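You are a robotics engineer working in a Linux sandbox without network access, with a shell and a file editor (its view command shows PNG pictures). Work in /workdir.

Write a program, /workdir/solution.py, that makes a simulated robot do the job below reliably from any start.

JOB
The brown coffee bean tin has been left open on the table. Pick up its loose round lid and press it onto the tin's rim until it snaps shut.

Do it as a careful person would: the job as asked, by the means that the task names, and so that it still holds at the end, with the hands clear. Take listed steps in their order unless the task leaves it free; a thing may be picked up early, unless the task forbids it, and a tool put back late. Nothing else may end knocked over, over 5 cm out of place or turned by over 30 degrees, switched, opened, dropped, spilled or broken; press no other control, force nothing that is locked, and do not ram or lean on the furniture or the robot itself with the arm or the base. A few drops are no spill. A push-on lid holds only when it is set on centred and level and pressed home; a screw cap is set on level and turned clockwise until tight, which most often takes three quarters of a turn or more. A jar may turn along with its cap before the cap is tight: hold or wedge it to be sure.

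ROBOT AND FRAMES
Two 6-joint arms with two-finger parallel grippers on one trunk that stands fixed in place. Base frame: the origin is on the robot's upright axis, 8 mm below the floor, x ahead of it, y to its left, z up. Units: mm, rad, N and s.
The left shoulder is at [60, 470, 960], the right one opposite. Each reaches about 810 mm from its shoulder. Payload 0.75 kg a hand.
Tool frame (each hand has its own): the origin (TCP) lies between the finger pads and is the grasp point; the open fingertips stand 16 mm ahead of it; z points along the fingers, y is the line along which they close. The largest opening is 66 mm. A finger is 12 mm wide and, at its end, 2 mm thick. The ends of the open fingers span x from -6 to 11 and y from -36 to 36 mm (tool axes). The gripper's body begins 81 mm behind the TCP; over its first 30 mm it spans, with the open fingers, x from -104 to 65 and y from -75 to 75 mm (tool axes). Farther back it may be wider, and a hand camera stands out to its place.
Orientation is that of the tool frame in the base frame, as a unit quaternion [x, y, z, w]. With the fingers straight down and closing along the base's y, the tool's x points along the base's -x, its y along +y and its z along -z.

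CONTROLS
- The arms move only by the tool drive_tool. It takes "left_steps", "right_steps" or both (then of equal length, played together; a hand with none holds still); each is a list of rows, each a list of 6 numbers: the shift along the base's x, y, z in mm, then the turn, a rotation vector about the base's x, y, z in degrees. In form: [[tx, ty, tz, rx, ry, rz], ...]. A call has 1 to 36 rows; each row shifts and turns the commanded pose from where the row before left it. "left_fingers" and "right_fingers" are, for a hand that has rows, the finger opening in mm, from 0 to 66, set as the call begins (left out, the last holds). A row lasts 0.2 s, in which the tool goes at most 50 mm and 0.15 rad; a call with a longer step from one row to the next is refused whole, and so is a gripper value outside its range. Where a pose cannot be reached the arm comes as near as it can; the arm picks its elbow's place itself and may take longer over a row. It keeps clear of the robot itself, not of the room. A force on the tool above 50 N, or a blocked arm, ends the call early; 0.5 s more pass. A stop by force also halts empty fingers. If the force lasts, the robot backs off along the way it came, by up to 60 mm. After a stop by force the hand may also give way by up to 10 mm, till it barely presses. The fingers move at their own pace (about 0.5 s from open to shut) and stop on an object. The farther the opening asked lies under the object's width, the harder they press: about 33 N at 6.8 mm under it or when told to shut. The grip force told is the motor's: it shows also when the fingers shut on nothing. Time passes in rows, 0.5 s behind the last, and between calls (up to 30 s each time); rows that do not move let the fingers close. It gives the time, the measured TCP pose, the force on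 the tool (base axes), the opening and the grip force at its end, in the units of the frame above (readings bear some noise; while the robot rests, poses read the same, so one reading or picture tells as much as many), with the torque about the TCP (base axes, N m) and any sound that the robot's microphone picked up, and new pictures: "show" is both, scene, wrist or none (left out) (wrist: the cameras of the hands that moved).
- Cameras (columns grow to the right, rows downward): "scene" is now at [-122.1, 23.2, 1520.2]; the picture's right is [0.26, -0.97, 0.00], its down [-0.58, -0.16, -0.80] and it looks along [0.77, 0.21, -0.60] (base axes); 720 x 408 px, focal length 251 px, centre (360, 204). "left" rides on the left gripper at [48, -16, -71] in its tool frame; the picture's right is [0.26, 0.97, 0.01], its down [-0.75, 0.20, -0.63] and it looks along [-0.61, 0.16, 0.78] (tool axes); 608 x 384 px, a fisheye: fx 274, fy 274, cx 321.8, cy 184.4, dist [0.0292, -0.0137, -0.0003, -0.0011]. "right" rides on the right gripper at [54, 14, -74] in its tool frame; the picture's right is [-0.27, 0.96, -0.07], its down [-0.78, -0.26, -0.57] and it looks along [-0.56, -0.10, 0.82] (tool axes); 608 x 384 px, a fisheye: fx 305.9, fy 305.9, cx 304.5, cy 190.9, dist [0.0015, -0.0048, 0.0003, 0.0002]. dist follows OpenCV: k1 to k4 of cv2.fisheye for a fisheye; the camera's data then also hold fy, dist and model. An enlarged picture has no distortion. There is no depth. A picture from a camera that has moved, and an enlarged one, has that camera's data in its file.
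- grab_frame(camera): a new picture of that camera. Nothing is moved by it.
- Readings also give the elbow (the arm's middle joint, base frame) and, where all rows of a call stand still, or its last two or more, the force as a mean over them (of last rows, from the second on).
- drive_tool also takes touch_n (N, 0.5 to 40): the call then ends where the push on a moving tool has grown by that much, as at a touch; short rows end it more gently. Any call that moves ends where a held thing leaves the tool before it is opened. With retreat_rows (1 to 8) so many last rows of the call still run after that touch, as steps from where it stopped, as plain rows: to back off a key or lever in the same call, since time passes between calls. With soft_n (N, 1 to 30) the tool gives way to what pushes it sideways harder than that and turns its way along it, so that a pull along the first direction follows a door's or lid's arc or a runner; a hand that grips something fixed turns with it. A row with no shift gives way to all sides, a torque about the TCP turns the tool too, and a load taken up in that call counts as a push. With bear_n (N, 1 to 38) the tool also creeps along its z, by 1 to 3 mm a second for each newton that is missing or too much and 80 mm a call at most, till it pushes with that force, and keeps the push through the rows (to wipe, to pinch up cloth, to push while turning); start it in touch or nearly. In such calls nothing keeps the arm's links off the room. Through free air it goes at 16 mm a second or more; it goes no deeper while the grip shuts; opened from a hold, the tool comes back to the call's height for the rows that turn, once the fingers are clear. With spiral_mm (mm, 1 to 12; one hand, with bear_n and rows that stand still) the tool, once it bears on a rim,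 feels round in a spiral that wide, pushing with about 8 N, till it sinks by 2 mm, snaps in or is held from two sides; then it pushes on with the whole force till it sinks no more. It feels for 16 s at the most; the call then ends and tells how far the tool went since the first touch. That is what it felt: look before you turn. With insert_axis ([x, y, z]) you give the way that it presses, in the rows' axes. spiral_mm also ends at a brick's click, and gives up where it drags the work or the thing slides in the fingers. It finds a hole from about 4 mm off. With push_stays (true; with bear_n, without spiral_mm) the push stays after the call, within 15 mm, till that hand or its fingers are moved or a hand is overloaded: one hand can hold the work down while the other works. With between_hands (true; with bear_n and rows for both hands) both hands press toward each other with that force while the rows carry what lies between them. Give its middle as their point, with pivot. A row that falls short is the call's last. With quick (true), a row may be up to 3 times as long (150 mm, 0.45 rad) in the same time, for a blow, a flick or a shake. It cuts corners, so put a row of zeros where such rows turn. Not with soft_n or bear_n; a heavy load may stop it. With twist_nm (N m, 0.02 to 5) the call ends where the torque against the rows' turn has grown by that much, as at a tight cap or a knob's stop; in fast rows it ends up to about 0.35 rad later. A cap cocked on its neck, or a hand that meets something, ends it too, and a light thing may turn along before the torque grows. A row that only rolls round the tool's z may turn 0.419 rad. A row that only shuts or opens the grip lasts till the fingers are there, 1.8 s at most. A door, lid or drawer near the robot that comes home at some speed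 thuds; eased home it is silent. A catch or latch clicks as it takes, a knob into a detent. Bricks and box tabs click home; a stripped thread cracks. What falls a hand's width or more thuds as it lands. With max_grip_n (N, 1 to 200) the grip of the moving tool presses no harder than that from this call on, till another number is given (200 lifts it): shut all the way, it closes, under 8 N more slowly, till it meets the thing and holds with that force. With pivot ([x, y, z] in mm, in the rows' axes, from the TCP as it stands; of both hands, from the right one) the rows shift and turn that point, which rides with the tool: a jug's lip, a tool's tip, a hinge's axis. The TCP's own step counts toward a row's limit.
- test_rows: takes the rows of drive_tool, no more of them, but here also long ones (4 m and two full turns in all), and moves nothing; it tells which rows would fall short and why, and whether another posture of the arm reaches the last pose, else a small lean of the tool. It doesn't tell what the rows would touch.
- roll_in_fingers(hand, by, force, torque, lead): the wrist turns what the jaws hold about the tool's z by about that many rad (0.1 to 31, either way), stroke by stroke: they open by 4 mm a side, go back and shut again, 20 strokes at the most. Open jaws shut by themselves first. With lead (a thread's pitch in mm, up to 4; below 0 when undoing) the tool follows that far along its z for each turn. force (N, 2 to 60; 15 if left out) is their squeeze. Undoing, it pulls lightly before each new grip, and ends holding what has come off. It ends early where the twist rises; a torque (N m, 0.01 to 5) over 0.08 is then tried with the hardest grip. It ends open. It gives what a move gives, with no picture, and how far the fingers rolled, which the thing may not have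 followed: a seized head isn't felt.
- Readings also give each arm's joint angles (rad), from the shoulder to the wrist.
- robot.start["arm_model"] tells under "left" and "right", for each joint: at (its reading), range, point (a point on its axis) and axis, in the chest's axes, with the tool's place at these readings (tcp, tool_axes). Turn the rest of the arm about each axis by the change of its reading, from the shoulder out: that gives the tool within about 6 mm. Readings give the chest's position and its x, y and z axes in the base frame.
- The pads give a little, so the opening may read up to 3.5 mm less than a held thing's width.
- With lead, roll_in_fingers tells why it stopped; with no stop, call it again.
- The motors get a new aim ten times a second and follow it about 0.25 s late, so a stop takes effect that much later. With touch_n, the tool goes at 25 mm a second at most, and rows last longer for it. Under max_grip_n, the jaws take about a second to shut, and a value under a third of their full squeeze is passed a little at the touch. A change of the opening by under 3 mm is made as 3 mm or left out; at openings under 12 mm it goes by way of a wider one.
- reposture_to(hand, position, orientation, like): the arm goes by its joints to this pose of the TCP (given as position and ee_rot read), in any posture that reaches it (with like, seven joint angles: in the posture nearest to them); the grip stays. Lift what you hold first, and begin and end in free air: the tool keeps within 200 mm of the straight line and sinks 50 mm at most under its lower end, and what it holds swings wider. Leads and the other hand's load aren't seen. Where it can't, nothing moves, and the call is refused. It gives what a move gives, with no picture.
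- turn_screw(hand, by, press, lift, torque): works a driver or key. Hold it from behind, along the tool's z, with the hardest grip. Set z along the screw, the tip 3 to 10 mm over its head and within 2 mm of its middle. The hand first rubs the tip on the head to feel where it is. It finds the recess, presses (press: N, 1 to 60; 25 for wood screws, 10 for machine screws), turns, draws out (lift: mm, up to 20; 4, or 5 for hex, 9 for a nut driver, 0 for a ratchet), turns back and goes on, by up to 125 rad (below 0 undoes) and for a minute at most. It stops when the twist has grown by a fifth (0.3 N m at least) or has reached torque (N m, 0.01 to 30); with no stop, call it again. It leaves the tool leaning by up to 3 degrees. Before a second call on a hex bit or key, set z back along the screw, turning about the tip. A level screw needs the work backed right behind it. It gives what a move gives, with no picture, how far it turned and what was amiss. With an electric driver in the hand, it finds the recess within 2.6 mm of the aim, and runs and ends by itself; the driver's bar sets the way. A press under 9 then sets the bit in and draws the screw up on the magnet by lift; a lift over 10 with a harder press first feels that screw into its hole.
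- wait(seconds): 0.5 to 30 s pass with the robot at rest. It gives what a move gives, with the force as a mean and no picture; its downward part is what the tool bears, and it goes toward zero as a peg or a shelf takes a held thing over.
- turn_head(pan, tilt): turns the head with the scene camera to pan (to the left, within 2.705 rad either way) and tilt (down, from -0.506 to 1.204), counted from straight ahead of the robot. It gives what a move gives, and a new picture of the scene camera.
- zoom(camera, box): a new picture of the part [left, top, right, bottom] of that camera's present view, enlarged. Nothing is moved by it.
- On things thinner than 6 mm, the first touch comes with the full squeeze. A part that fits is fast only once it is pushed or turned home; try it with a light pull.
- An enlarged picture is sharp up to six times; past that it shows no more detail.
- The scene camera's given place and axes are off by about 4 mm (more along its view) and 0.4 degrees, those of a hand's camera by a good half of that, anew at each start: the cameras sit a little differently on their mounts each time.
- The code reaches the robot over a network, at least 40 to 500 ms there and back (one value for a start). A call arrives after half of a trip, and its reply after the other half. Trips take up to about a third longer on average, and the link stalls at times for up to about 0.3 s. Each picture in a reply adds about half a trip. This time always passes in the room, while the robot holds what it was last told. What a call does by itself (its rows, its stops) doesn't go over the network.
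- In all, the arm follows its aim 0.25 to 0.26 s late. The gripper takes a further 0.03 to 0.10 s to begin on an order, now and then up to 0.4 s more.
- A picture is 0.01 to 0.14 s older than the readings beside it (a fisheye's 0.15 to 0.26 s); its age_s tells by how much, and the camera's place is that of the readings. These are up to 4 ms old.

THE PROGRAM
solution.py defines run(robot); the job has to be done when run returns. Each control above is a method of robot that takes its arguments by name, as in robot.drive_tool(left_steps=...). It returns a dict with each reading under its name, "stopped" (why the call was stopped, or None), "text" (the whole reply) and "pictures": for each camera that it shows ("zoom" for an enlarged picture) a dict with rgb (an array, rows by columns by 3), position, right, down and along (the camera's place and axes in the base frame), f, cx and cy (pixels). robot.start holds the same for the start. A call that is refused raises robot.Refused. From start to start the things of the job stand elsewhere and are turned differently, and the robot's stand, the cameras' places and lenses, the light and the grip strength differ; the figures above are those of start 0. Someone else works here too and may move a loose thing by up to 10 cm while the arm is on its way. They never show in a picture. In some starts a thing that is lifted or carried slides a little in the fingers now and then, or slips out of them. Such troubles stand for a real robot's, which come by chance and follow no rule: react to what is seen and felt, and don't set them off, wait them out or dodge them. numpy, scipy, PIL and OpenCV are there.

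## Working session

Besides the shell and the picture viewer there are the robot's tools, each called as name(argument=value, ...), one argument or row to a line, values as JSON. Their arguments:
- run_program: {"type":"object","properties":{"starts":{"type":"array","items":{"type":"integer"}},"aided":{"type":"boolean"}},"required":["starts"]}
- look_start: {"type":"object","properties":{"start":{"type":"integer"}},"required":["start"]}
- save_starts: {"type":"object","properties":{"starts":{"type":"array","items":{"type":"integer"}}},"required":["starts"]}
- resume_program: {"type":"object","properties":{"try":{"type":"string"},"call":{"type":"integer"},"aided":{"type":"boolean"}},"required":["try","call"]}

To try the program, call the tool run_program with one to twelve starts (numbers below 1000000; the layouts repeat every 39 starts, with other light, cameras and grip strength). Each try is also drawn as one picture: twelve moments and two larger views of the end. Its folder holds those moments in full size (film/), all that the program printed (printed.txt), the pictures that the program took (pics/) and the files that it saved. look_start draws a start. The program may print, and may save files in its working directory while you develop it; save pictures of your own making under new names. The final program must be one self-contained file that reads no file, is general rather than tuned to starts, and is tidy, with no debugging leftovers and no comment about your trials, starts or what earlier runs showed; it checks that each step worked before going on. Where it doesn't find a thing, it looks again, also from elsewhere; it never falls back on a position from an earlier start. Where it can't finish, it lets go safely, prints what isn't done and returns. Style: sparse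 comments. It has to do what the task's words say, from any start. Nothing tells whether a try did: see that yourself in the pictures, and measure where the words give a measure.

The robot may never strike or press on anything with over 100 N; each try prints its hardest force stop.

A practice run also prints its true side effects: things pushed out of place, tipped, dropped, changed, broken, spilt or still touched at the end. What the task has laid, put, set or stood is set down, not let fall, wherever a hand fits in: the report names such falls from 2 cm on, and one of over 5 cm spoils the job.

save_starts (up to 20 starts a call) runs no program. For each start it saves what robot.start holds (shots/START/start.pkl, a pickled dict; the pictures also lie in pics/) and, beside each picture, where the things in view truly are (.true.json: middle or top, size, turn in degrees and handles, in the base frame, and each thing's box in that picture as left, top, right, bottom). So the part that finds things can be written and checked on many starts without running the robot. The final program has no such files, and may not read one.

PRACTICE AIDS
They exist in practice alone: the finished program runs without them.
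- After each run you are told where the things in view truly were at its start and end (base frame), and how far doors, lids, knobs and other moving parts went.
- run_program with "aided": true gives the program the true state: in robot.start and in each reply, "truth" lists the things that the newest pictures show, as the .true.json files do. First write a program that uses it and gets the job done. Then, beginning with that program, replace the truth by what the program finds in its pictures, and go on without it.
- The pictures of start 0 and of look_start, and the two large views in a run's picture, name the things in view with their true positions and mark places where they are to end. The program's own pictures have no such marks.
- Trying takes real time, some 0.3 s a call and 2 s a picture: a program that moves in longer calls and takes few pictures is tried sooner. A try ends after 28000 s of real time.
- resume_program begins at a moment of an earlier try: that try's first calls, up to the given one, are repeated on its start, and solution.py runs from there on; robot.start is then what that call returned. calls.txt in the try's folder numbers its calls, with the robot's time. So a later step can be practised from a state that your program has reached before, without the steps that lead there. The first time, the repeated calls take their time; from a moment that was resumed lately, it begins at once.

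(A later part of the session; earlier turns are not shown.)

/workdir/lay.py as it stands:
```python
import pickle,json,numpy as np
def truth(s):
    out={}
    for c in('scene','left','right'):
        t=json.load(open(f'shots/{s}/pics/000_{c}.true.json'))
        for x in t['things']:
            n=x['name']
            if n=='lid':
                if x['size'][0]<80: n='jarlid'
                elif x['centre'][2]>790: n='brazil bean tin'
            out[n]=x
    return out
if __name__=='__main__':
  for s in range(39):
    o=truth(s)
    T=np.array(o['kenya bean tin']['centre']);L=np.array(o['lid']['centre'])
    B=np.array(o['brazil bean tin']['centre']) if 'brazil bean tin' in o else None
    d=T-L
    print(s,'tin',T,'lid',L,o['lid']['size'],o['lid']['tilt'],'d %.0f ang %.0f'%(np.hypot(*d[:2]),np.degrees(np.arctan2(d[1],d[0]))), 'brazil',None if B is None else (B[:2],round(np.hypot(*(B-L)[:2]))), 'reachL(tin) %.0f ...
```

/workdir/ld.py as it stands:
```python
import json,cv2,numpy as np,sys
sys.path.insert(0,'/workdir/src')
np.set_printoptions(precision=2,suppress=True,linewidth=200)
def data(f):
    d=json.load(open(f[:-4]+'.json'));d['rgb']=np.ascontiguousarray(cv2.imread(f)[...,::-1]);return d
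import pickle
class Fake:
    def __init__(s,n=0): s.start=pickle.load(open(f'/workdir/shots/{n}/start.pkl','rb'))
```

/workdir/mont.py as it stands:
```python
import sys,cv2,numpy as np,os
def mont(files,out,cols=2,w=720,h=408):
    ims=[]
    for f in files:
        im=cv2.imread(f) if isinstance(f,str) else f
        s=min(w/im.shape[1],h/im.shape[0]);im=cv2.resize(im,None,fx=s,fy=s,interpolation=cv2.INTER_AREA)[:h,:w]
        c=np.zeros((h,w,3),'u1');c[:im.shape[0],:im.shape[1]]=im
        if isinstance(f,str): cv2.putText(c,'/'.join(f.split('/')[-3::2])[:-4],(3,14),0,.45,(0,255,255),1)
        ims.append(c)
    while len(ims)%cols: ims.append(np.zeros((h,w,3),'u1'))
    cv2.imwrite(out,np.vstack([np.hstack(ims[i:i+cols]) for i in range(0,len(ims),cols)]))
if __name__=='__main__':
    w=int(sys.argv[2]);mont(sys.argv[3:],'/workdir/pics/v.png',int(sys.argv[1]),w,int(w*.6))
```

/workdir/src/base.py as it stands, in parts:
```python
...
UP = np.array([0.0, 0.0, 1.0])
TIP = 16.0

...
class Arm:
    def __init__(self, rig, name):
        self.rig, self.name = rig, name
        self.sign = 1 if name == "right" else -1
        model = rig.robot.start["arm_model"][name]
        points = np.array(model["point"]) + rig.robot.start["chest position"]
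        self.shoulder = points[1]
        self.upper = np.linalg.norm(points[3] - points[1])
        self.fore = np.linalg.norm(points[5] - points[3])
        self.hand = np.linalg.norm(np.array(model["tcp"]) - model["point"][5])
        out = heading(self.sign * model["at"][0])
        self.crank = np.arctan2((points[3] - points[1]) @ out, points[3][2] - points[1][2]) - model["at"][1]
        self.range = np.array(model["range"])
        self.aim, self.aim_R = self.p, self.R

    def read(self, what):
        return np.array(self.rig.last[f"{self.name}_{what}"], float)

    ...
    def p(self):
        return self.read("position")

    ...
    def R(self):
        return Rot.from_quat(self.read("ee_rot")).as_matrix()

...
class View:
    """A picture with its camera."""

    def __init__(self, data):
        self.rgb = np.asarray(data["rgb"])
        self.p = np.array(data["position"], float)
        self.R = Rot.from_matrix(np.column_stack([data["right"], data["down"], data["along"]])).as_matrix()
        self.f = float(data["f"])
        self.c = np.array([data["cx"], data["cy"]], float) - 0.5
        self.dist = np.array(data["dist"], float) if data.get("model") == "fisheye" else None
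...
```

```bash
cd /workdir && cat > src/a_head.py <<'E'
"""Shut the open brown tin with its push-on lid.

The lid is wider than the jaws, so it is slid part way over the table's edge, taken by its
faces, laid on the rim and pressed home with the shut fingers.
"""
import copy
from functools import cached_property

import cv2
import numpy as np
from scipy.spatial.transform import Rotation

UP = np.array([0.0, 0.0, 1.0])
DEG = np.pi / 180
TIP = 16.0
LID_RADIUS, LID_HEIGHT, LID_PLATE = 45.5, 12.0, 3.0
TIN_RADIUS, TIN_HEIGHT = 42.0, 116.0


class Setback(Exception):
    """A step did not work out."""


def unit(v):
    v = np.asarray(v, float)
    return v / (np.linalg.norm(v, axis=-1, keepdims=True) + 1e-12)


def norm(v):
    return np.linalg.norm(v, axis=-1)


def flat(v):
    return np.asarray(v, float) * [1, 1, 0]


def rot(vector):
    return Rotation.from_rotvec(vector).as_matrix()


def rotvec(matrix):
    return Rotation.from_matrix(matrix).as_rotvec()


def heading(angle):
    return np.array([np.cos(angle), np.sin(angle), 0.0])


def bearing(v):
    return np.arctan2(v[1], v[0])


def turn_between(a, b):
    return unit(np.cross(a, b)) * np.arccos(np.clip(a @ b, -1, 1))


def attitude(azimuth, dip, side):
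    """Tool axes with the fingers dipped and closing in the upright plane; side +1 has y up."""
    z = heading(azimuth) * np.cos(dip) - UP * np.sin(dip)
    x = side * heading(azimuth + np.pi / 2)
    return np.column_stack([x, np.cross(z, x), z])


E
cat > src/b_vision.py <<'E'
class View:
    """A picture with its camera."""

    def __init__(self, data):
        self.rgb = cv2.GaussianBlur(np.asarray(data["rgb"], np.float32), (0, 0), 0.7)
        self.p = np.array(data["position"], float)
        self.R = Rotation.from_matrix(np.column_stack([data["right"], data["down"], data["along"]])).as_matrix()
        self.f = np.array([data["f"], data.get("fy", data["f"])], float)
        self.c = np.array([data["cx"], data["cy"]], float) - 0.5
        self.dist = np.array(data["dist"], float) if data.get("model") == "fisheye" else None
        self.size = np.array(self.rgb.shape[1::-1])
        self.blind = np.zeros(self.rgb.shape[:2], bool)

    def _bend(self, theta):
        return theta * (1 + sum(k * theta ** (2 * i + 2) for i, k in enumerate(self.dist)))

    def project(self, points):
        q = (np.asarray(points, float) - self.p) @ self.R
        if self.dist is None:
            return self.c + self.f * q[..., :2] / np.maximum(q[..., 2:], 1.0)
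        r = norm(q[..., :2])[..., None] + 1e-9
        return self.c + self.f * self._bend(np.arctan2(r, q[..., 2:])) * q[..., :2] / r

    def rays(self, pixels):
        q = (np.asarray(pixels, float) - self.c) / self.f
        r = norm(q)[..., None] + 1e-9
        theta = np.arctan(r)
        for _ in range(0 if self.dist is None else 8):
            theta = theta + r - self._bend(theta)
        return np.concatenate([q / r * np.sin(theta), np.cos(theta)], -1) @ self.R.T

    def on_level(self, pixels, z):
        d = self.rays(pixels)
        return self.p + d * (z - self.p[2]) / np.minimum(d[..., 2:], -0.05)

    def cover(self, points, grow=0):
        """Mask of the convex shape that the points span in the picture."""
        mask = np.zeros(self.blind.shape, np.uint8)
        hull = cv2.convexHull(np.clip(self.project(points), -5000, 5000).round().astype(np.int32))
        cv2.fillConvexPoly(mask, hull, 1)
        if grow:
            cv2.polylines(mask, [hull], True, int(grow > 0), 2 * abs(grow))
        return mask > 0

    def shows(self, pixels, hidden):
        inside = ((pixels > 3) & (pixels < self.size - 4)).all(-1)
        return inside & ~pick(hidden, pixels)

    @cached_property
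    def white(self):
        pixels = self.rgb[::4, ::4].reshape(-1, 3)
        least = pixels.min(1)
        return np.median(pixels[least >= np.percentile(least, 80)], axis=0)

    @cached_property
    def light(self):
        return (self.rgb / self.white).mean(2)

    @cached_property
    def dark(self):
        return 1 - self.light

    @cached_property
    def brown(self):
        r, g, b = np.log(self.rgb / self.white + 0.04).transpose(2, 0, 1)
        return np.clip(np.minimum(1.9 * (r - g), 1.3 * (r - b)), 0, 1.2)


def pick(image, pixels):
    u = np.clip(np.rint(pixels[..., 0]).astype(int), 0, image.shape[1] - 1)
    v = np.clip(np.rint(pixels[..., 1]).astype(int), 0, image.shape[0] - 1)
    return image[v, u]


def sample(image, pixels):
    grid = pixels.astype(np.float32)
    return cv2.remap(image, grid[..., 0], grid[..., 1], cv2.INTER_LINEAR, borderMode=cv2.BORDER_REPLACE)


class Body:
    """A rigid shape whose outline can be fitted to a picture. The map named by cue falls across it."""

    cue = "brown"
    support = 0.0
    seen = 0.0

    def __init__(self, p, R):
        self.p, self.R = np.array(p, float), R

    def moved(self, shift, turn=(0, 0, 0), pivot=None):
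        pivot = self.p if pivot is None else pivot
        other = copy.copy(self)
        other.p, other.R = pivot + rot(turn) @ (self.p - pivot) + shift, rot(turn) @ self.R
        return other

    def place(self, local):
        return self.p + np.asarray(local, float) @ self.R.T

    def trace(self, view):
        """Outline points, their pixels and the outward normals in the picture."""
        points, tangents, inner = self.outline((view.p - self.p) @ self.R)
        pixels = view.project(self.place(points))
        normals = unit(view.project(self.place(points + 0.1 * tangents)) - pixels)[:, ::-1] * [1, -1]
        normals *= np.sign((normals * (pixels - view.project(self.place(inner)))).sum(1, keepdims=True))
        return self.place(points), pixels, normals


class Drum(Body):
    """A cylinder that hangs down from the middle of its top."""

    def __init__(self, p, radius, height, R=np.eye(3)):
        super().__init__(p, R)
        self.radius, self.height = radius, height

    @property
    def axis(self):
        return self.R[:, 2]

    def ring(self, share=1.0, depth=0.0):
        return self.place(CIRCLE * self.radius * share - UP * depth)

    def hull(self):
        return np.vstack([self.ring(1, depth) for depth in np.linspace(0, self.height, 4)])

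    def outline(self, eye):
        facing = CIRCLE @ eye > self.radius
        top, foot = CIRCLE[facing != (eye[2] > 0)], CIRCLE[facing != (eye[2] < -self.height)]
        points = [top * self.radius, foot * self.radius - UP * self.height]
        tangents = [np.cross(UP, top), np.cross(UP, foot)]
        depths = np.linspace(2, self.height - 2, max(4, int(self.height / 4)))[:, None]
        for side in (1, -1):
            flank = heading(bearing(eye) + side * np.arccos(min(1.0, self.radius / norm(eye[:2]))))
            if facing.any():
                points.append(flank * self.radius - UP * depths)
                tangents.append(UP + 0 * depths)
        return np.vstack(points), np.vstack(tangents), -UP * self.height / 2


class Edge(Body):
    """The table's upper edge: x points into the table, y runs along it."""

    cue = "light"

    @property
    def inward(self):
        return self.R[:, 0]

    @property
    def along(self):
        return self.R[:, 1]

    def depth(self, points):
        return (points - self.p) @ self.inward

    def outline(self, eye):
        points = np.outer(np.linspace(-260, 260, 105), [0, 1, 0])
        return points, 0 * points + [0, 1, 0], points + [5, 0, 0]


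class Fingers(Body):
    """The ends of both fingers, as the hand's own camera sees them."""

    cue = "dark"
    LINES = np.array([[[6.0, 3.0, 13], [11.0, 22.0, -20]], [[-5.5, 0, 13], [-9.0, 0, -35]]])

    def __init__(self, p, R, opening):
        super().__init__(p, R)
        self.opening = opening

    def both(self, local):
        local = np.asarray(local, float) + [0, self.opening / 2, 0]
        return local, local * [1, -1, 1]

    def outline(self, eye):
        points = np.vstack([np.linspace(a, b, 16) for a, b in self.LINES])
        tangents = np.repeat(unit(self.LINES[:, 1] - self.LINES[:, 0]), 16, axis=0)
        inner = 0 * points + self.LINES.mean((0, 1))
        return np.vstack(self.both(points)), np.vstack([tangents, tangents * [1, -1, 1]]), np.vstack(self.both(inner))

    def cover(self, view, grow):
        wedge = [[x, y, z] for z, wide, thick in ((16, 6, 2), (-5, 9, 14), (-25, 12, 26), (-50, 13, 36))
                 for x in (-wide, wide) for y in (0, thick)]
        knuckle = [[x, y, z] for x in (-14, 16) for y in (20, 46) for z in (-26, -55)]
        return np.any([view.cover(self.place(part), grow) for shape in (wedge, knuckle)
                       for part in self.both(shape)], axis=0)


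def pixel_rates(view, body, points, sigma):
    """How the points' pixels move with the body's six motions, each in units of its sigma."""
    moves = np.concatenate([np.eye(3)[:, None] + 0 * points, np.cross(np.eye(3)[:, None], points - body.p)])
    return (view.project(points + 1e-3 * sigma[:, None, None] * moves) - view.project(points)) / 1e-3


def search(view, body, sigma, hidden):
    """Coarse to fine: move the outline to where the cue falls off all around it."""
    rng = np.random.default_rng(0)
    cue, seen = getattr(view, body.cue), (~hidden).astype(np.float32)
    state, spread = np.zeros(6), np.eye(6)
    pose = body
    for blur in (6, 4, 3, 2, 1.5):
        soft = cv2.GaussianBlur(cue * seen, (0, 0), blur) / (cv2.GaussianBlur(seen, (0, 0), blur) + 1e-3)
        fall = -np.dstack(np.gradient(soft)[::-1]) * seen[..., None] * blur
        fall[[0, -1]] = fall[:, [0, -1]] = 0
        points, pixels, normals = pose.trace(view)
        rates, base = pixel_rates(view, pose, points, sigma), state
        for count in (4000 if blur == 6 else 800, 800):
            trials = rng.multivariate_normal(state, spread, count)
            at = pixels + np.tensordot(trials - base, rates, 1)
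            score = np.tanh(8 * (pick(fall, at) * normals).sum(2)).mean(1) - 0.004 * (trials ** 2).sum(1)
            best = trials[np.argsort(-score)[:30]]
            state, spread = best.mean(0), 1.3 * np.cov(best.T) + 0.1 * spread
        pose = body.moved(*np.split(state * sigma, 2))
    return state


def find_edges(view, cue, pixels, normals, reach):
    """For each outline pixel, the offset along its normal to the likeliest edge, and that edge's weight."""
    steps = np.arange(-reach - 3, reach + 3.1, 0.5)
    at = pixels[:, None] + steps[:, None] * normals[:, None]
    beside = normals[:, None, ::-1] * [1, -1]
    rgb = sum(sample(view.rgb, at + k * beside) for k in (-1, 0, 1)) / 3
    level = sum(sample(cue, at + k * beside) for k in (-1, 0, 1)) / 3
    contrast = norm(rgb[:, 8:-4] - rgb[:, 4:-8]) / view.white.mean()
    fall = np.clip((level[:, 1:-11] - level[:, 11:-1]) / 0.25, 0, 1)
    rows = np.arange(len(pixels))
    peaks = (contrast[:, 1:-1] >= contrast[:, :-2]) & (contrast[:, 1:-1] >= contrast[:, 2:])
    score = peaks * (np.minimum(contrast / 0.12, 1) * fall)[:, 1:-1]
    k = np.argmax(score * (1 + 0.3 * contrast[:, 1:-1] - 0.3 * np.abs(steps[7:-7]) / reach), axis=1)
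    a, b, c = (contrast[rows, k + i] for i in range(3))
    return steps[k + 7] + np.clip(0.25 * (c - a) / (2 * b - a - c + 1e-6), -0.25, 0.25), score[rows, k]


def fit(view, body, shift, tilt=0.0, yaw=0.0, hidden=None):
    """The body's pose in the picture, given how far (one sigma) it may be from where it is thought to be.

    The result tells the share of its outline that is in sight (seen), and of that on a true edge (support).
    """
    hidden = view.blind if hidden is None else view.blind | hidden
    sigma = np.r_[shift * np.ones(3), tilt, tilt, yaw] + 1e-6
    state = search(view, body, sigma, hidden)
    for reach in (5, 4, 3, 2, 2):
        pose = body.moved(*np.split(state * sigma, 2))
        points, pixels, normals = pose.trace(view)
        shown = view.shows(pixels, hidden)
        offsets, weights = find_edges(view, getattr(view, body.cue), pixels, normals, reach)
        rates = (pixel_rates(view, pose, points, sigma) * normals).sum(2).T
        step = np.zeros(6)
        for _ in range(5):
            w = shown * weights / (1 + ((offsets - rates @ step) / (0.3 * reach)) ** 2)
            step = np.linalg.solve(rates.T * w @ rates + np.eye(6), rates.T * w @ offsets - state)
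        state = state + step
    pose = body.moved(*np.split(state * sigma, 2))
    hits = shown & (weights > 0.3) & (np.abs(offsets - rates @ step) < 1.2)
    pose.seen, pose.support = shown.mean(), hits.sum() / max(shown.sum(), 12)
    return pose


def brown_spots(view, z, hidden):
    """Places at height z of the larger brown patches, with their rough radii."""
    mask = cv2.morphologyEx(((view.brown > 0.3) & ~hidden).astype(np.uint8), cv2.MORPH_OPEN, np.ones((3, 3)))
    depth = cv2.distanceTransform(np.pad(mask, 1), cv2.DIST_L2, 5)[1:-1, 1:-1]
    count, labels = cv2.connectedComponents(mask)
    spots = []
    for label in range(1, count):
        v, u = np.unravel_index(np.argmax(depth * (labels == label)), depth.shape)
        place = view.on_level([u, v], z)
        radius = depth[v, u] * norm(place - view.p) / view.f[0]
        around = pick(view.light, view.project(place + 90 * CIRCLE))
        if 7 < radius < 70 and norm(place[:2]) < 1100 and np.mean(around > 0.55) > 0.25:
            spots.append((radius, place))
    return [place for _, place in sorted(spots, key=lambda spot: -spot[0])[:6]]


def face_colour(view, drum, hidden):
    """The brown share of the drum's top, and how unevenly bright it is."""
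    pixels = view.project(np.vstack([drum.ring(share) for share in (0.2, 0.4, 0.6, 0.8)]))
    pixels = pixels[view.shows(pixels, hidden)]
    if len(pixels) < 20:
        return 0.0, 0.0
    low, high = np.percentile(pick(view.rgb, pixels)[:, 0], [10, 95])
    return np.mean(pick(view.brown, pixels) > 0.2), 1 - low / high


def find_tin(view, rim_z, scale=1.0, slack=0.0):
    found = []
    for place in brown_spots(view, rim_z, view.blind):
        tin = Drum(place, TIN_RADIUS * scale, TIN_HEIGHT * scale)
        tin = fit(view, fit(view, tin, [30, 20, 20], slack), 20, slack)
        if tin.support > 0.45 and tin.seen > 0.5 and face_colour(view, tin, view.blind)[0] > 0.75:
            found.append(tin)
    return max(found, key=lambda tin: tin.support, default=None)


def find_lid(view, tin, slack=0.0):
    scale = tin.radius / TIN_RADIUS
    hidden = view.blind | view.cover(tin.hull(), 3)
    found = []
    for place in brown_spots(view, tin.p[2] - tin.height + LID_HEIGHT, hidden):
        lid = Drum(place, LID_RADIUS * scale, LID_HEIGHT * scale)
        lid = fit(view, lid, [20, 20, 2 + 200 * slack], slack, hidden=hidden)
        if lid.support > 0.65 and lid.seen > 0.3 and face_colour(view, lid, hidden)[0] > 0.85:
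            found.append(lid)
    return max(found, key=lambda lid: lid.support * lid.seen, default=None)


def find_edge(view, near, table_z, hidden):
    """The table's edge that faces the robot and is nearest to a place on the table."""
    soft = cv2.GaussianBlur(view.light, (0, 0), 1.2)
    fall = -np.dstack(np.gradient(soft)[::-1]) * ~hidden[..., None]
    fall[[0, -1]] = fall[:, [0, -1]] = 0
    near = np.array([near[0], near[1], table_z])
    gaps, run = np.arange(-10, 330, 2.0), np.linspace(-260, 260, 53)
    best = (0, None)
    for angle in np.arange(-70, 70, 0.7) * DEG:
        inward = heading(angle)
        points = near - gaps[:, None, None] * inward + run[:, None] * heading(angle + np.pi / 2)
        pixels = view.project(points)
        normals = unit(pixels[:, -1] - pixels[:, 0])[:, None, ::-1] * [1, -1]
        bright = pick(soft, pixels - 5 * normals) > 0.5
        score = (np.tanh(25 * (pick(fall, pixels) * normals).sum(2)) * (0.6 + 0.4 * bright)).mean(1)
        if score.max() > best[0]:
            best = (score.max(), angle, score)
    if best[0] < 0.25:
        return None
    top, angle, score = best
    # The top's side shows as a second line just beyond its upper edge.
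    k = int(np.argmax(score))
    peaks = [i for i in range(max(1, k - 18), k) if score[i] > 0.35 * top and score[i] >= score[i - 1:i + 2].max()]
    edge = Edge(near - gaps[min(peaks + [k])] * heading(angle), rot(angle * UP))
    return fit(view, edge, [1, 1, 0], yaw=0.005, hidden=hidden)


E
sed -i 's/^TIP = 16.0/CIRCLE = np.array([[np.cos(a), np.sin(a), 0.0] for a in np.arange(0, 360, 5) * DEG])\nTIP = 16.0/' src/a_head.py
cat > lib.py <<'E'
from ld import *
from lay import truth
from mont import mont
import glob,time
for f in sorted(glob.glob('/workdir/src/[a-z]_*.py')): exec(compile(open(f).read(),f,'exec'))
def draw(v,bodies,im=None):
    im=np.ascontiguousarray(v.rgb[...,::-1].astype('u1')) if im is None else im
    im[cv2.morphologyEx(v.blind.astype('u1'),cv2.MORPH_GRADIENT,np.ones((2,2)))>0]=(255,0,255)
    for b,c in zip(bodies,[(0,255,0),(255,255,0),(0,0,255),(255,0,0)]*3):
        if b is not None:
            for u in b.trace(v)[1]: cv2.circle(im,tuple(int(x) for x in np.clip(u*16,-1e5,1e5)),14,c,-1,cv2.LINE_AA,4)
    return im
E
cat > t1.py <<'E'
from lib import *
ims=[]
for d in sorted(glob.glob('runs/012_*')):
    s=int(d.split('start')[1]);t=truth(s);t0=time.time()
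    v=View(data(d+'/pics/003_zoom.png'))
    tin=find_tin(v,840);lid=find_lid(v,tin) if tin else None
    e=find_edge(v,lid.p,tin.p[2]-116,v.cover(tin.hull(),4)|v.cover(lid.hull(),4)) if lid else None
    print(s,tin and (tin.p-t['kenya bean tin']['centre']-[0,0,58],round(tin.support,2),np.array(face_colour(v,tin,v.blind))),lid and (lid.p-t['lid']['centre']-[0,0,6],round(lid.support,2),np.array(face_colour(v,lid,v.cover(tin.hull(),3)))),e and np.array([e.depth(lid.p),e.depth(tin.p),bearing(e.inward)/DEG,e.support]),round(time.time()-t0,1))
    ims.append(draw(v,[tin,lid,e])[80:350,130:610])
mont(ims,'pics/v.png',4,480,270)
E
python3 t1.py | sed 's/array//g; s/np.float64//g'
```

```text
Traceback (most recent call last):
  File "/workdir/t1.py", line 6, in <module>
    tin=find_tin(v,840);lid=find_lid(v,tin) if tin else None
  File "/workdir/src/b_vision.py", line 288, in find_tin
    tin = fit(view, fit(view, tin, [30, 20, 20], slack), 20, slack)
                    ~~~^^^^^^^^^^^^^^^^^^^^^^^^^^^^^^^^
  File "/workdir/src/b_vision.py", line 245, in fit
    offsets, weights = find_edges(view, getattr(view, body.cue), pixels, normals, reach)
                       ~~~~~~~~~~^^^^^^^^^^^^^^^^^^^^^^^^^^^^^^^^^^^^^^^^^^^^^^^^^^^^^^^
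  File "/workdir/src/b_vision.py", line 221, in find_edges
    rgb = sum(sample(view.rgb, at + k * beside) for k in (-1, 0, 1)) / 3
          ~~~^^^^^^^^^^^^^^^^^^^^^^^^^^^^^^^^^^^^^^^^^^^^^^^^^^^^^^^
  File "/workdir/src/b_vision.py", line 221, in <genexpr>
    rgb = sum(sample(view.rgb, at + k * beside) for k in (-1, 0, 1)) / 3
              ~~~~~~^^^^^^^^^^^^^^^^^^^^^^^^^^^
  File "/workdir/src/b_vision.py", line 77, in sample
    return cv2.remap(image, grid[..., 0], grid[..., 1], cv2.INTER_LINEAR, borderMode=cv2.BORDER_REPLACE)
                                                                                     ^^^^^^^^^^^^^^^^^^
AttributeError: module 'cv2' has no attribute 'BORDER_REPLACE'
```

View /workdir/pics/v.png

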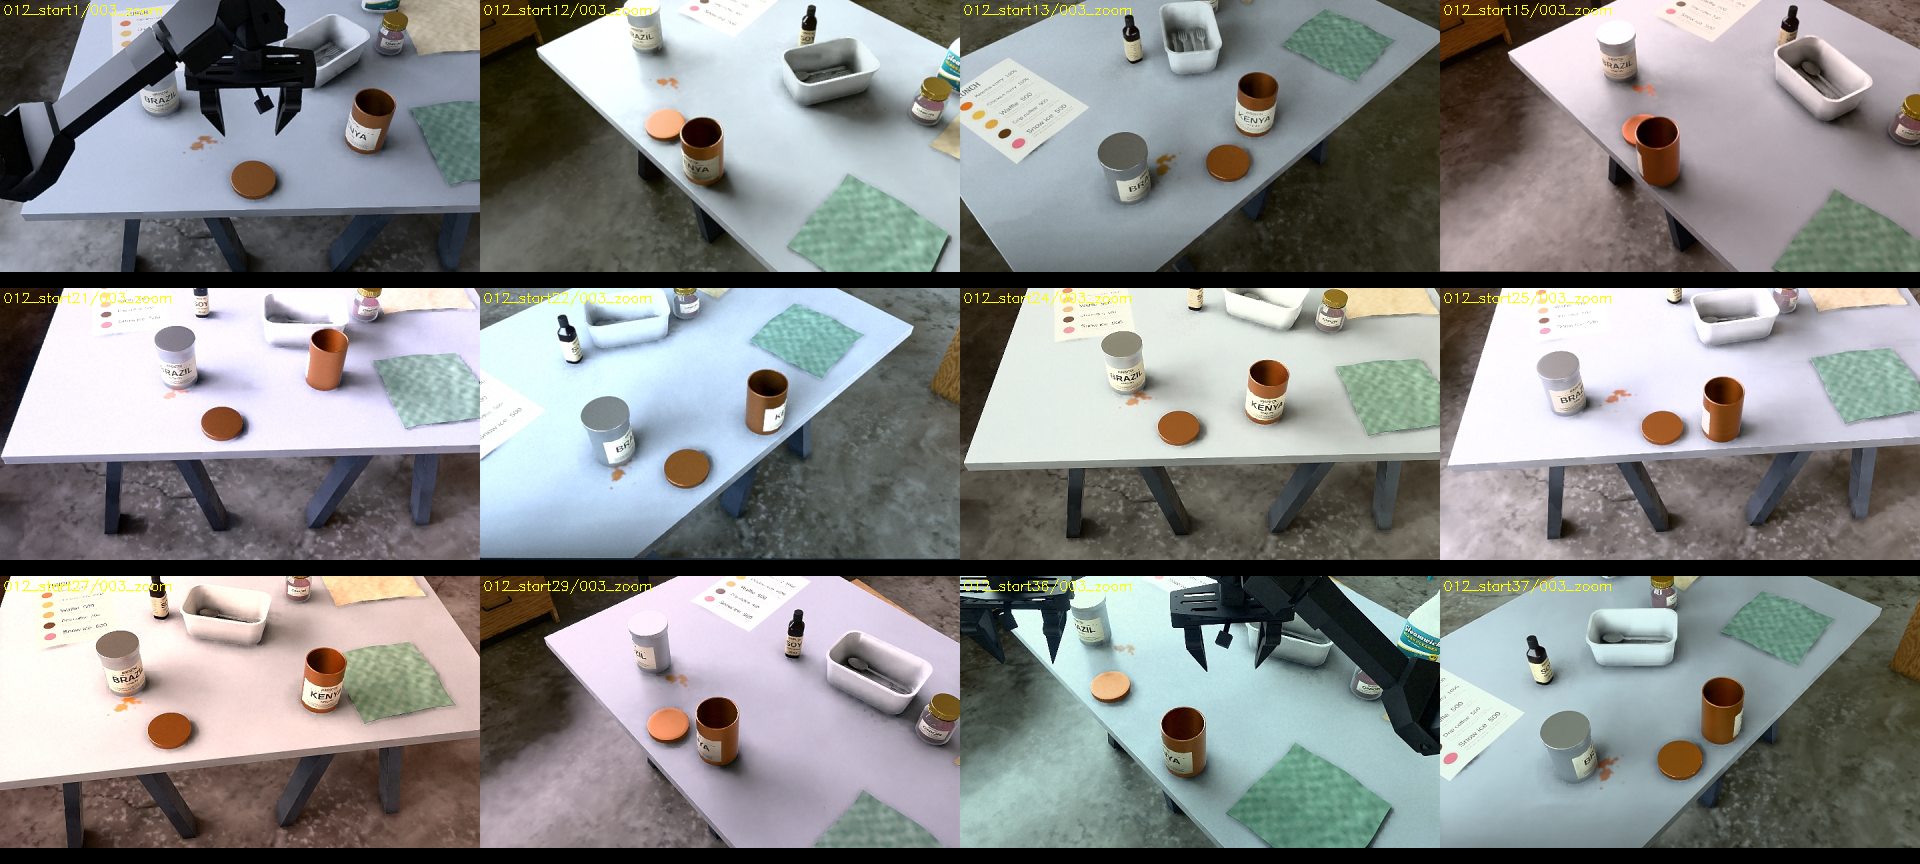

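```bash
cd /workdir && sed -i 's/BORDER_REPLACE/BORDER_REPLICATE/' src/b_vision.py && python3 t1.py | sed 's/array//g; s/np.float64//g'
```

```text
1 (([ 4.46, -8.16, -8.02]), (0.87), ([1.  , 0.71])) (([ 4.72, -4.43, -8.22]), (0.92), ([1.  , 0.06])) [ 69.13 177.07   1.32   1.  ] 1.4
12 (([  5.03,  -8.79, -12.03]), (0.88), ([1.  , 0.49])) (([  5.8 ,  -8.49, -11.68]), (0.95), ([1.  , 0.02])) [ 76.39  57.91 -46.7    1.  ] 1.3
13 (([ 4.97,  3.54, -4.99]), (0.82), ([1.  , 0.83])) (([ 3.44,  3.85, -5.47]), (1.0), ([1.  , 0.08])) [ 83.29 127.3   42.78   0.99] 1.6
15 (([10.41, -3.65, -6.07]), (0.88), ([1.  , 0.78])) (([12.15, -2.79, -6.03]), (0.98), ([1.  , 0.19])) [ 84.25  43.79 -47.63   0.82] 1.7
21 (([ 6.33, -0.86, -0.39]), (0.85), ([1.  , 0.77])) (([ 6.05,  1.56, -1.75]), (0.96), ([1.  , 0.09])) [ 73.91 213.92   1.96   1.  ] 1.1
22 (([16.34, -1.58, -8.6 ]), (0.98), ([0.99, 0.8 ])) (([14.22, -0.11, -8.08]), (1.0), ([1.  , 0.04])) [76.71 57.04 44.52  0.87] 1.1
24 (([11.25,  0.44, -2.87]), (0.76), ([1.  , 0.75])) (([ 9.94,  2.  , -2.94]), (0.94), ([1.  , 0.02])) [ 79.29 130.57   1.78   1.  ] 1.2
25 (([ 10.16,  -9.04, -10.4 ]), (0.78), ([1.  , 0.73])) (([ 11.14,  -8.  , -10.99]), (0.94), ([1.  , 0.02])) [65.06 59.17  4.37  1.  ] 1.0
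27 (([-2.43,  5.25, -2.34]), (0.82), ([1.  , 0.72])) (([-5.48,  5.91, -3.61]), (0.92), ([1.  , 0.04])) [ 82.26 131.25   7.61   1.  ] 1.7
29 (([ 10.72,  -1.01, -13.04]), (0.82), ([1.  , 0.55])) (([  9.93,  -1.65, -11.44]), (0.96), ([1.  , 0.12])) [ 72.71 117.   -50.06   1.  ] 1.4
36 (([  1.92,  -5.86, -11.44]), (0.92), ([1.  , 0.42])) (([  0.07,  -5.29, -11.52]), (1.0), ([1.  , 0.04])) [ 70.16  69.15 -48.79   1.  ] 0.7
37 (([  6.58, -12.48,  -6.99]), (0.93), ([1.  , 0.53])) (([  3.69, -12.6 ,  -6.8 ]), (1.0), ([1.  , 0.04])) [78.15 74.46 46.4   0.47] 1.5
```

View /workdir/pics/v.png

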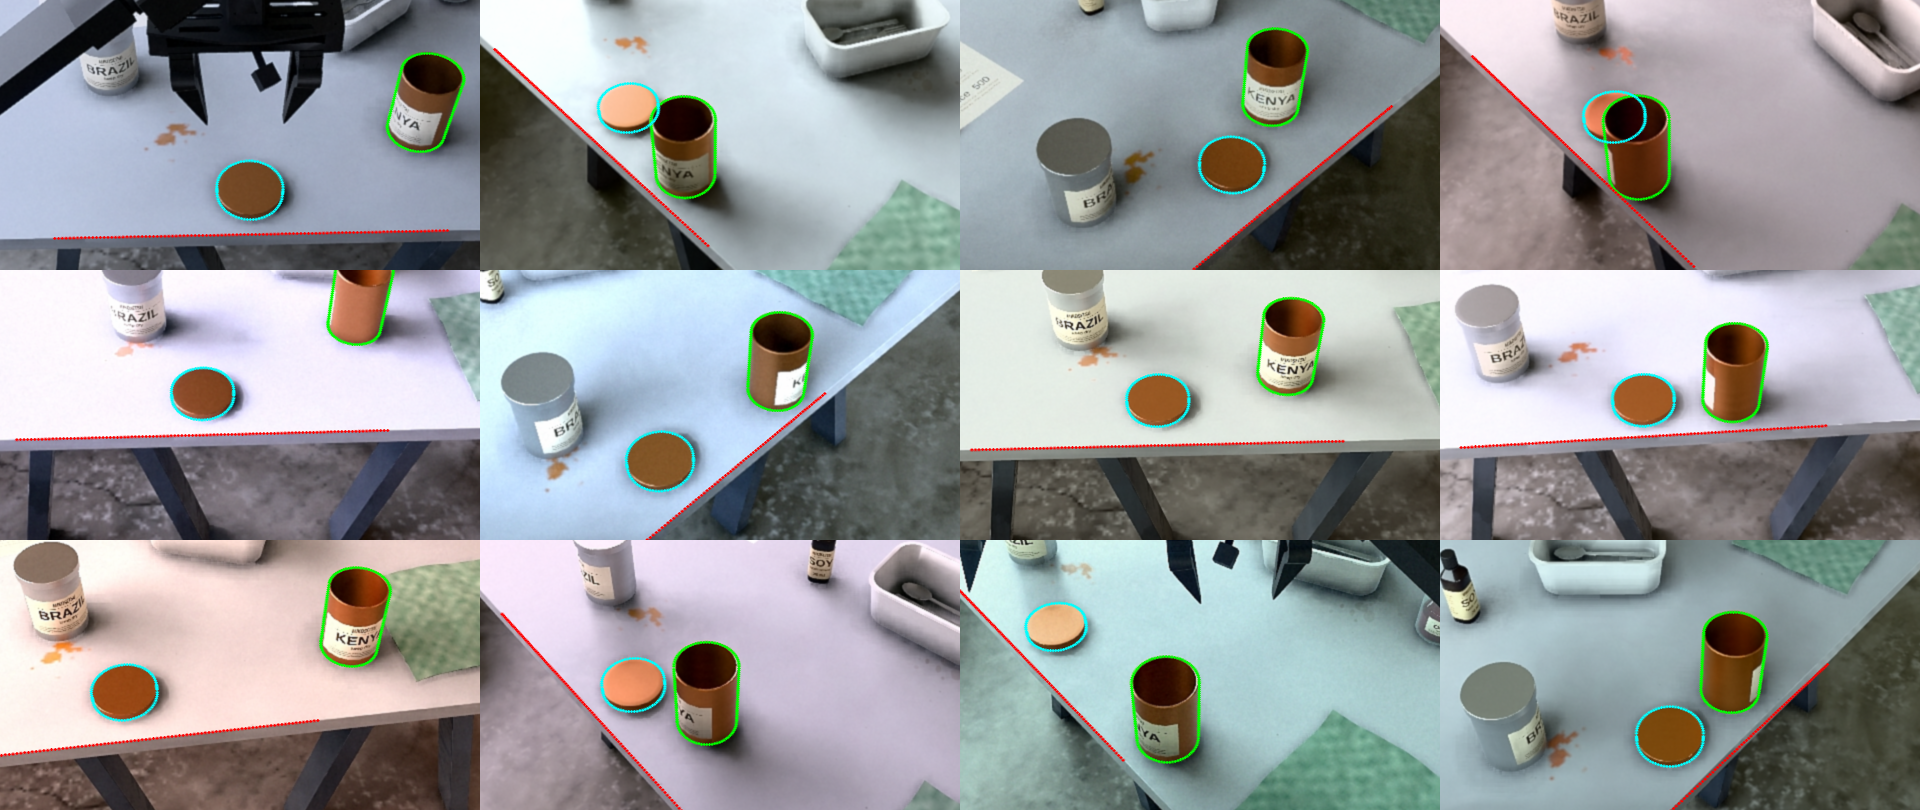

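```bash
cd /workdir && cat > t2.py <<'E'
from lib import *
from scipy.optimize import least_squares
D=[]
for s in range(39):
    d=Fake(s).start
    for h in('left','right'):
        D.append((View(d['pictures'][h]),np.array(d[h+'_position']),Rotation.from_quat(d[h+'_ee_rot']).as_matrix(),d[h+'_grip_width']))
# hand-read start values from start 3 right
v,p,R,w=D[7]
def hit(u,axis,val):
    d=v.rays(np.array(u))@R;e=(v.p-p)@R;return e+d*(val-e[axis])/d[axis]
f=lambda x,y:[(x-912)/1.5,(y+60)/1.5]
print(hit(f(1250,150),2,16),hit(f(1062,275),2,-25),hit(f(1522,105),2,16),hit(f(1745,177),2,-25),hit(f(1213,470),1,-33),hit(f(1628,450),1,33),hit(f(1268,180),1,-33),hit(f(1518,133),1,33))
a=hit(f(1062,275),2,-25)
Fingers.LINES=np.array([[[6.0,3.0,13],[a[0],-a[1]-33,-25]],[[-5.,0,13],[-9.0,0,-35]]])
Fingers.LINES[0,1]=Fingers.LINES[0,0]+(Fingers.LINES[0,1]-Fingers.LINES[0,0])*33/38
for it in range(3):
    obs=[]
    for v,p,R,w in D:
        F=fit(v,Fingers(p,R,w),3)
        pts,u,n=F.trace(v);o,wt=find_edges(v,v.dark,u,n,[14,6,3][it])
        obs.append((F,u+o[:,None]*n,n,wt))
    off=np.array([(F.p-p)@R for (F,*_),(v,p,R,w) in zip(obs,D)]);sup=np.array([F.support for F,*_ in obs])
    print(off.mean(0),off.std(0),np.percentile(sup,[0,10,50]))
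    L0=Fingers.LINES.copy()
    def setl(x):
        L=L0.copy();L[0,:,:2]+=x[:4].reshape(2,2);L[1,:,0]+=x[4:6];Fingers.LINES=L
    def res(x):
        setl(x);r=[];offs=[]
        for (F,t,n,wt),(v,p,R,w) in zip(obs,D):
            pts,u,_=F.trace(v);e=((t-u)*n).sum(1);J=(pixel_rates(v,F,pts,np.ones(6))[:3]*n).sum(2).T
            ww=wt/(1+(e/[8,3,1][it])**2)
            d=np.linalg.solve(J.T*ww@J+np.eye(3)/6,J.T*ww@e-(F.p-p)/6);r+=[wt*(e-J@d),(F.p+d-p)/2.5];offs.append((F.p+d-p)@R)
        return np.concatenate(r+[np.tile(np.mean(offs,0)*3,30)])
    x=least_squares(res,np.zeros(6),loss='soft_l1',max_nfev=8,diff_step=None).x;setl(x);print(Fingers.LINES.round(1).tolist())
E
python3 t2.py
```

```text
[  6.27 -33.72  16.  ] [  6.62 -74.99 -25.  ] [ 6.25 35.28 16.  ] [  8.78  70.77 -25.  ] [-18.43 -33.   -56.3 ] [ -2.29  33.   -60.83] [ -4.61 -33.    17.58] [ 0.99 33.   11.98]
[ 2.66 -0.4   0.07] [2.02 1.4  2.49] [0.27 0.39 0.52]
[[[8.9, -2.4, 13.0], [16.9, 9.0, -20.0]], [[-3.6, 0.0, 13.0], [-10.9, 0.0, -35.0]]]
[ 1.32 -0.32  0.69] [1.98 1.84 2.47] [0.44 0.54 0.66]
[[[9.7, -2.3, 13.0], [16.4, 12.0, -20.0]], [[-2.3, 0.0, 13.0], [-11.1, 0.0, -35.0]]]
[ 0.78 -0.26  0.19] [1.87 1.68 2.06] [0.55 0.62 0.75]
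[[[9.8, -1.9, 13.0], [16.5, 12.5, -20.0]], [[-1.9, 0.0, 13.0], [-11.2, 0.0, -35.0]]]
```

```bash
cd /workdir && ls . src && sed -i 's/L\[1,:,0\]+=x\[4:6\]/L[1,:,:2]+=x[4:8].reshape(2,2)/; s/least_squares(res,np.zeros(6)/least_squares(res,np.zeros(8)/; s/for it in range(3)/for it in range(4)/; s/\[14,6,3\]\[it\]/[16,10,5,3][it]/; s/\[8,3,1\]\[it\]/[10,6,3,1][it]/; s/max_nfev=8/max_nfev=14/' t2.py && cat >> t2.py <<'E'
ims=[]
for v,p,R,w in D[4:10]:
    F=fit(v,Fingers(p,R,w),3);v.blind=F.cover(v,3);ims.append(draw(v,[F]));print(round(F.support,2),end=' ')
mont(ims,'pics/v.png',3,560,354)
E
python3 t2.py
```

```text
.:
lay.py
ld.py
lib.py
mont.py
ortho.py
pics
runs
shots
solution.py
src
start0
t1.py
t2.py

src:
a_head.py
b_vision.py
base.py
dbg.py
exp.py
[  6.27 -33.72  16.  ] [  6.62 -74.99 -25.  ] [ 6.25 35.28 16.  ] [  8.78  70.77 -25.  ] [-18.43 -33.   -56.3 ] [ -2.29  33.   -60.83] [ -4.61 -33.    17.58] [ 0.99 33.   11.98]
[ 2.66 -0.4   0.07] [2.02 1.4  2.49] [0.27 0.39 0.52]
[[[8.4, 3.7, 13.0], [10.9, 29.4, -20.0]], [[-5.2, 1.7, 13.0], [-19.9, 5.7, -35.0]]]
[-0.55 -0.36  2.3 ] [2.22 1.42 2.99] [0.55 0.67 0.8 ]
[[[8.6, 4.0, 13.0], [12.4, 26.4, -20.0]], [[-5.7, 1.7, 13.0], [-22.8, 6.5, -35.0]]]
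[-0.12 -0.33  0.1 ] [2.19 1.41 2.94] [0.58 0.78 0.88]
[[[8.5, 4.0, 13.0], [15.6, 17.3, -20.0]], [[-3.3, 0.5, 13.0], [-20.5, 5.2, -35.0]]]
[-0.01 -0.31 -0.01] [2.13 1.29 2.66] [0.59 0.82 0.94]
[[[8.5, 3.8, 13.0], [15.2, 18.2, -20.0]], [[-2.9, 0.3, 13.0], [-20.1, 5.0, -35.0]]]
0.97 0.95 0.94 0.88 0.94 0.89 
```

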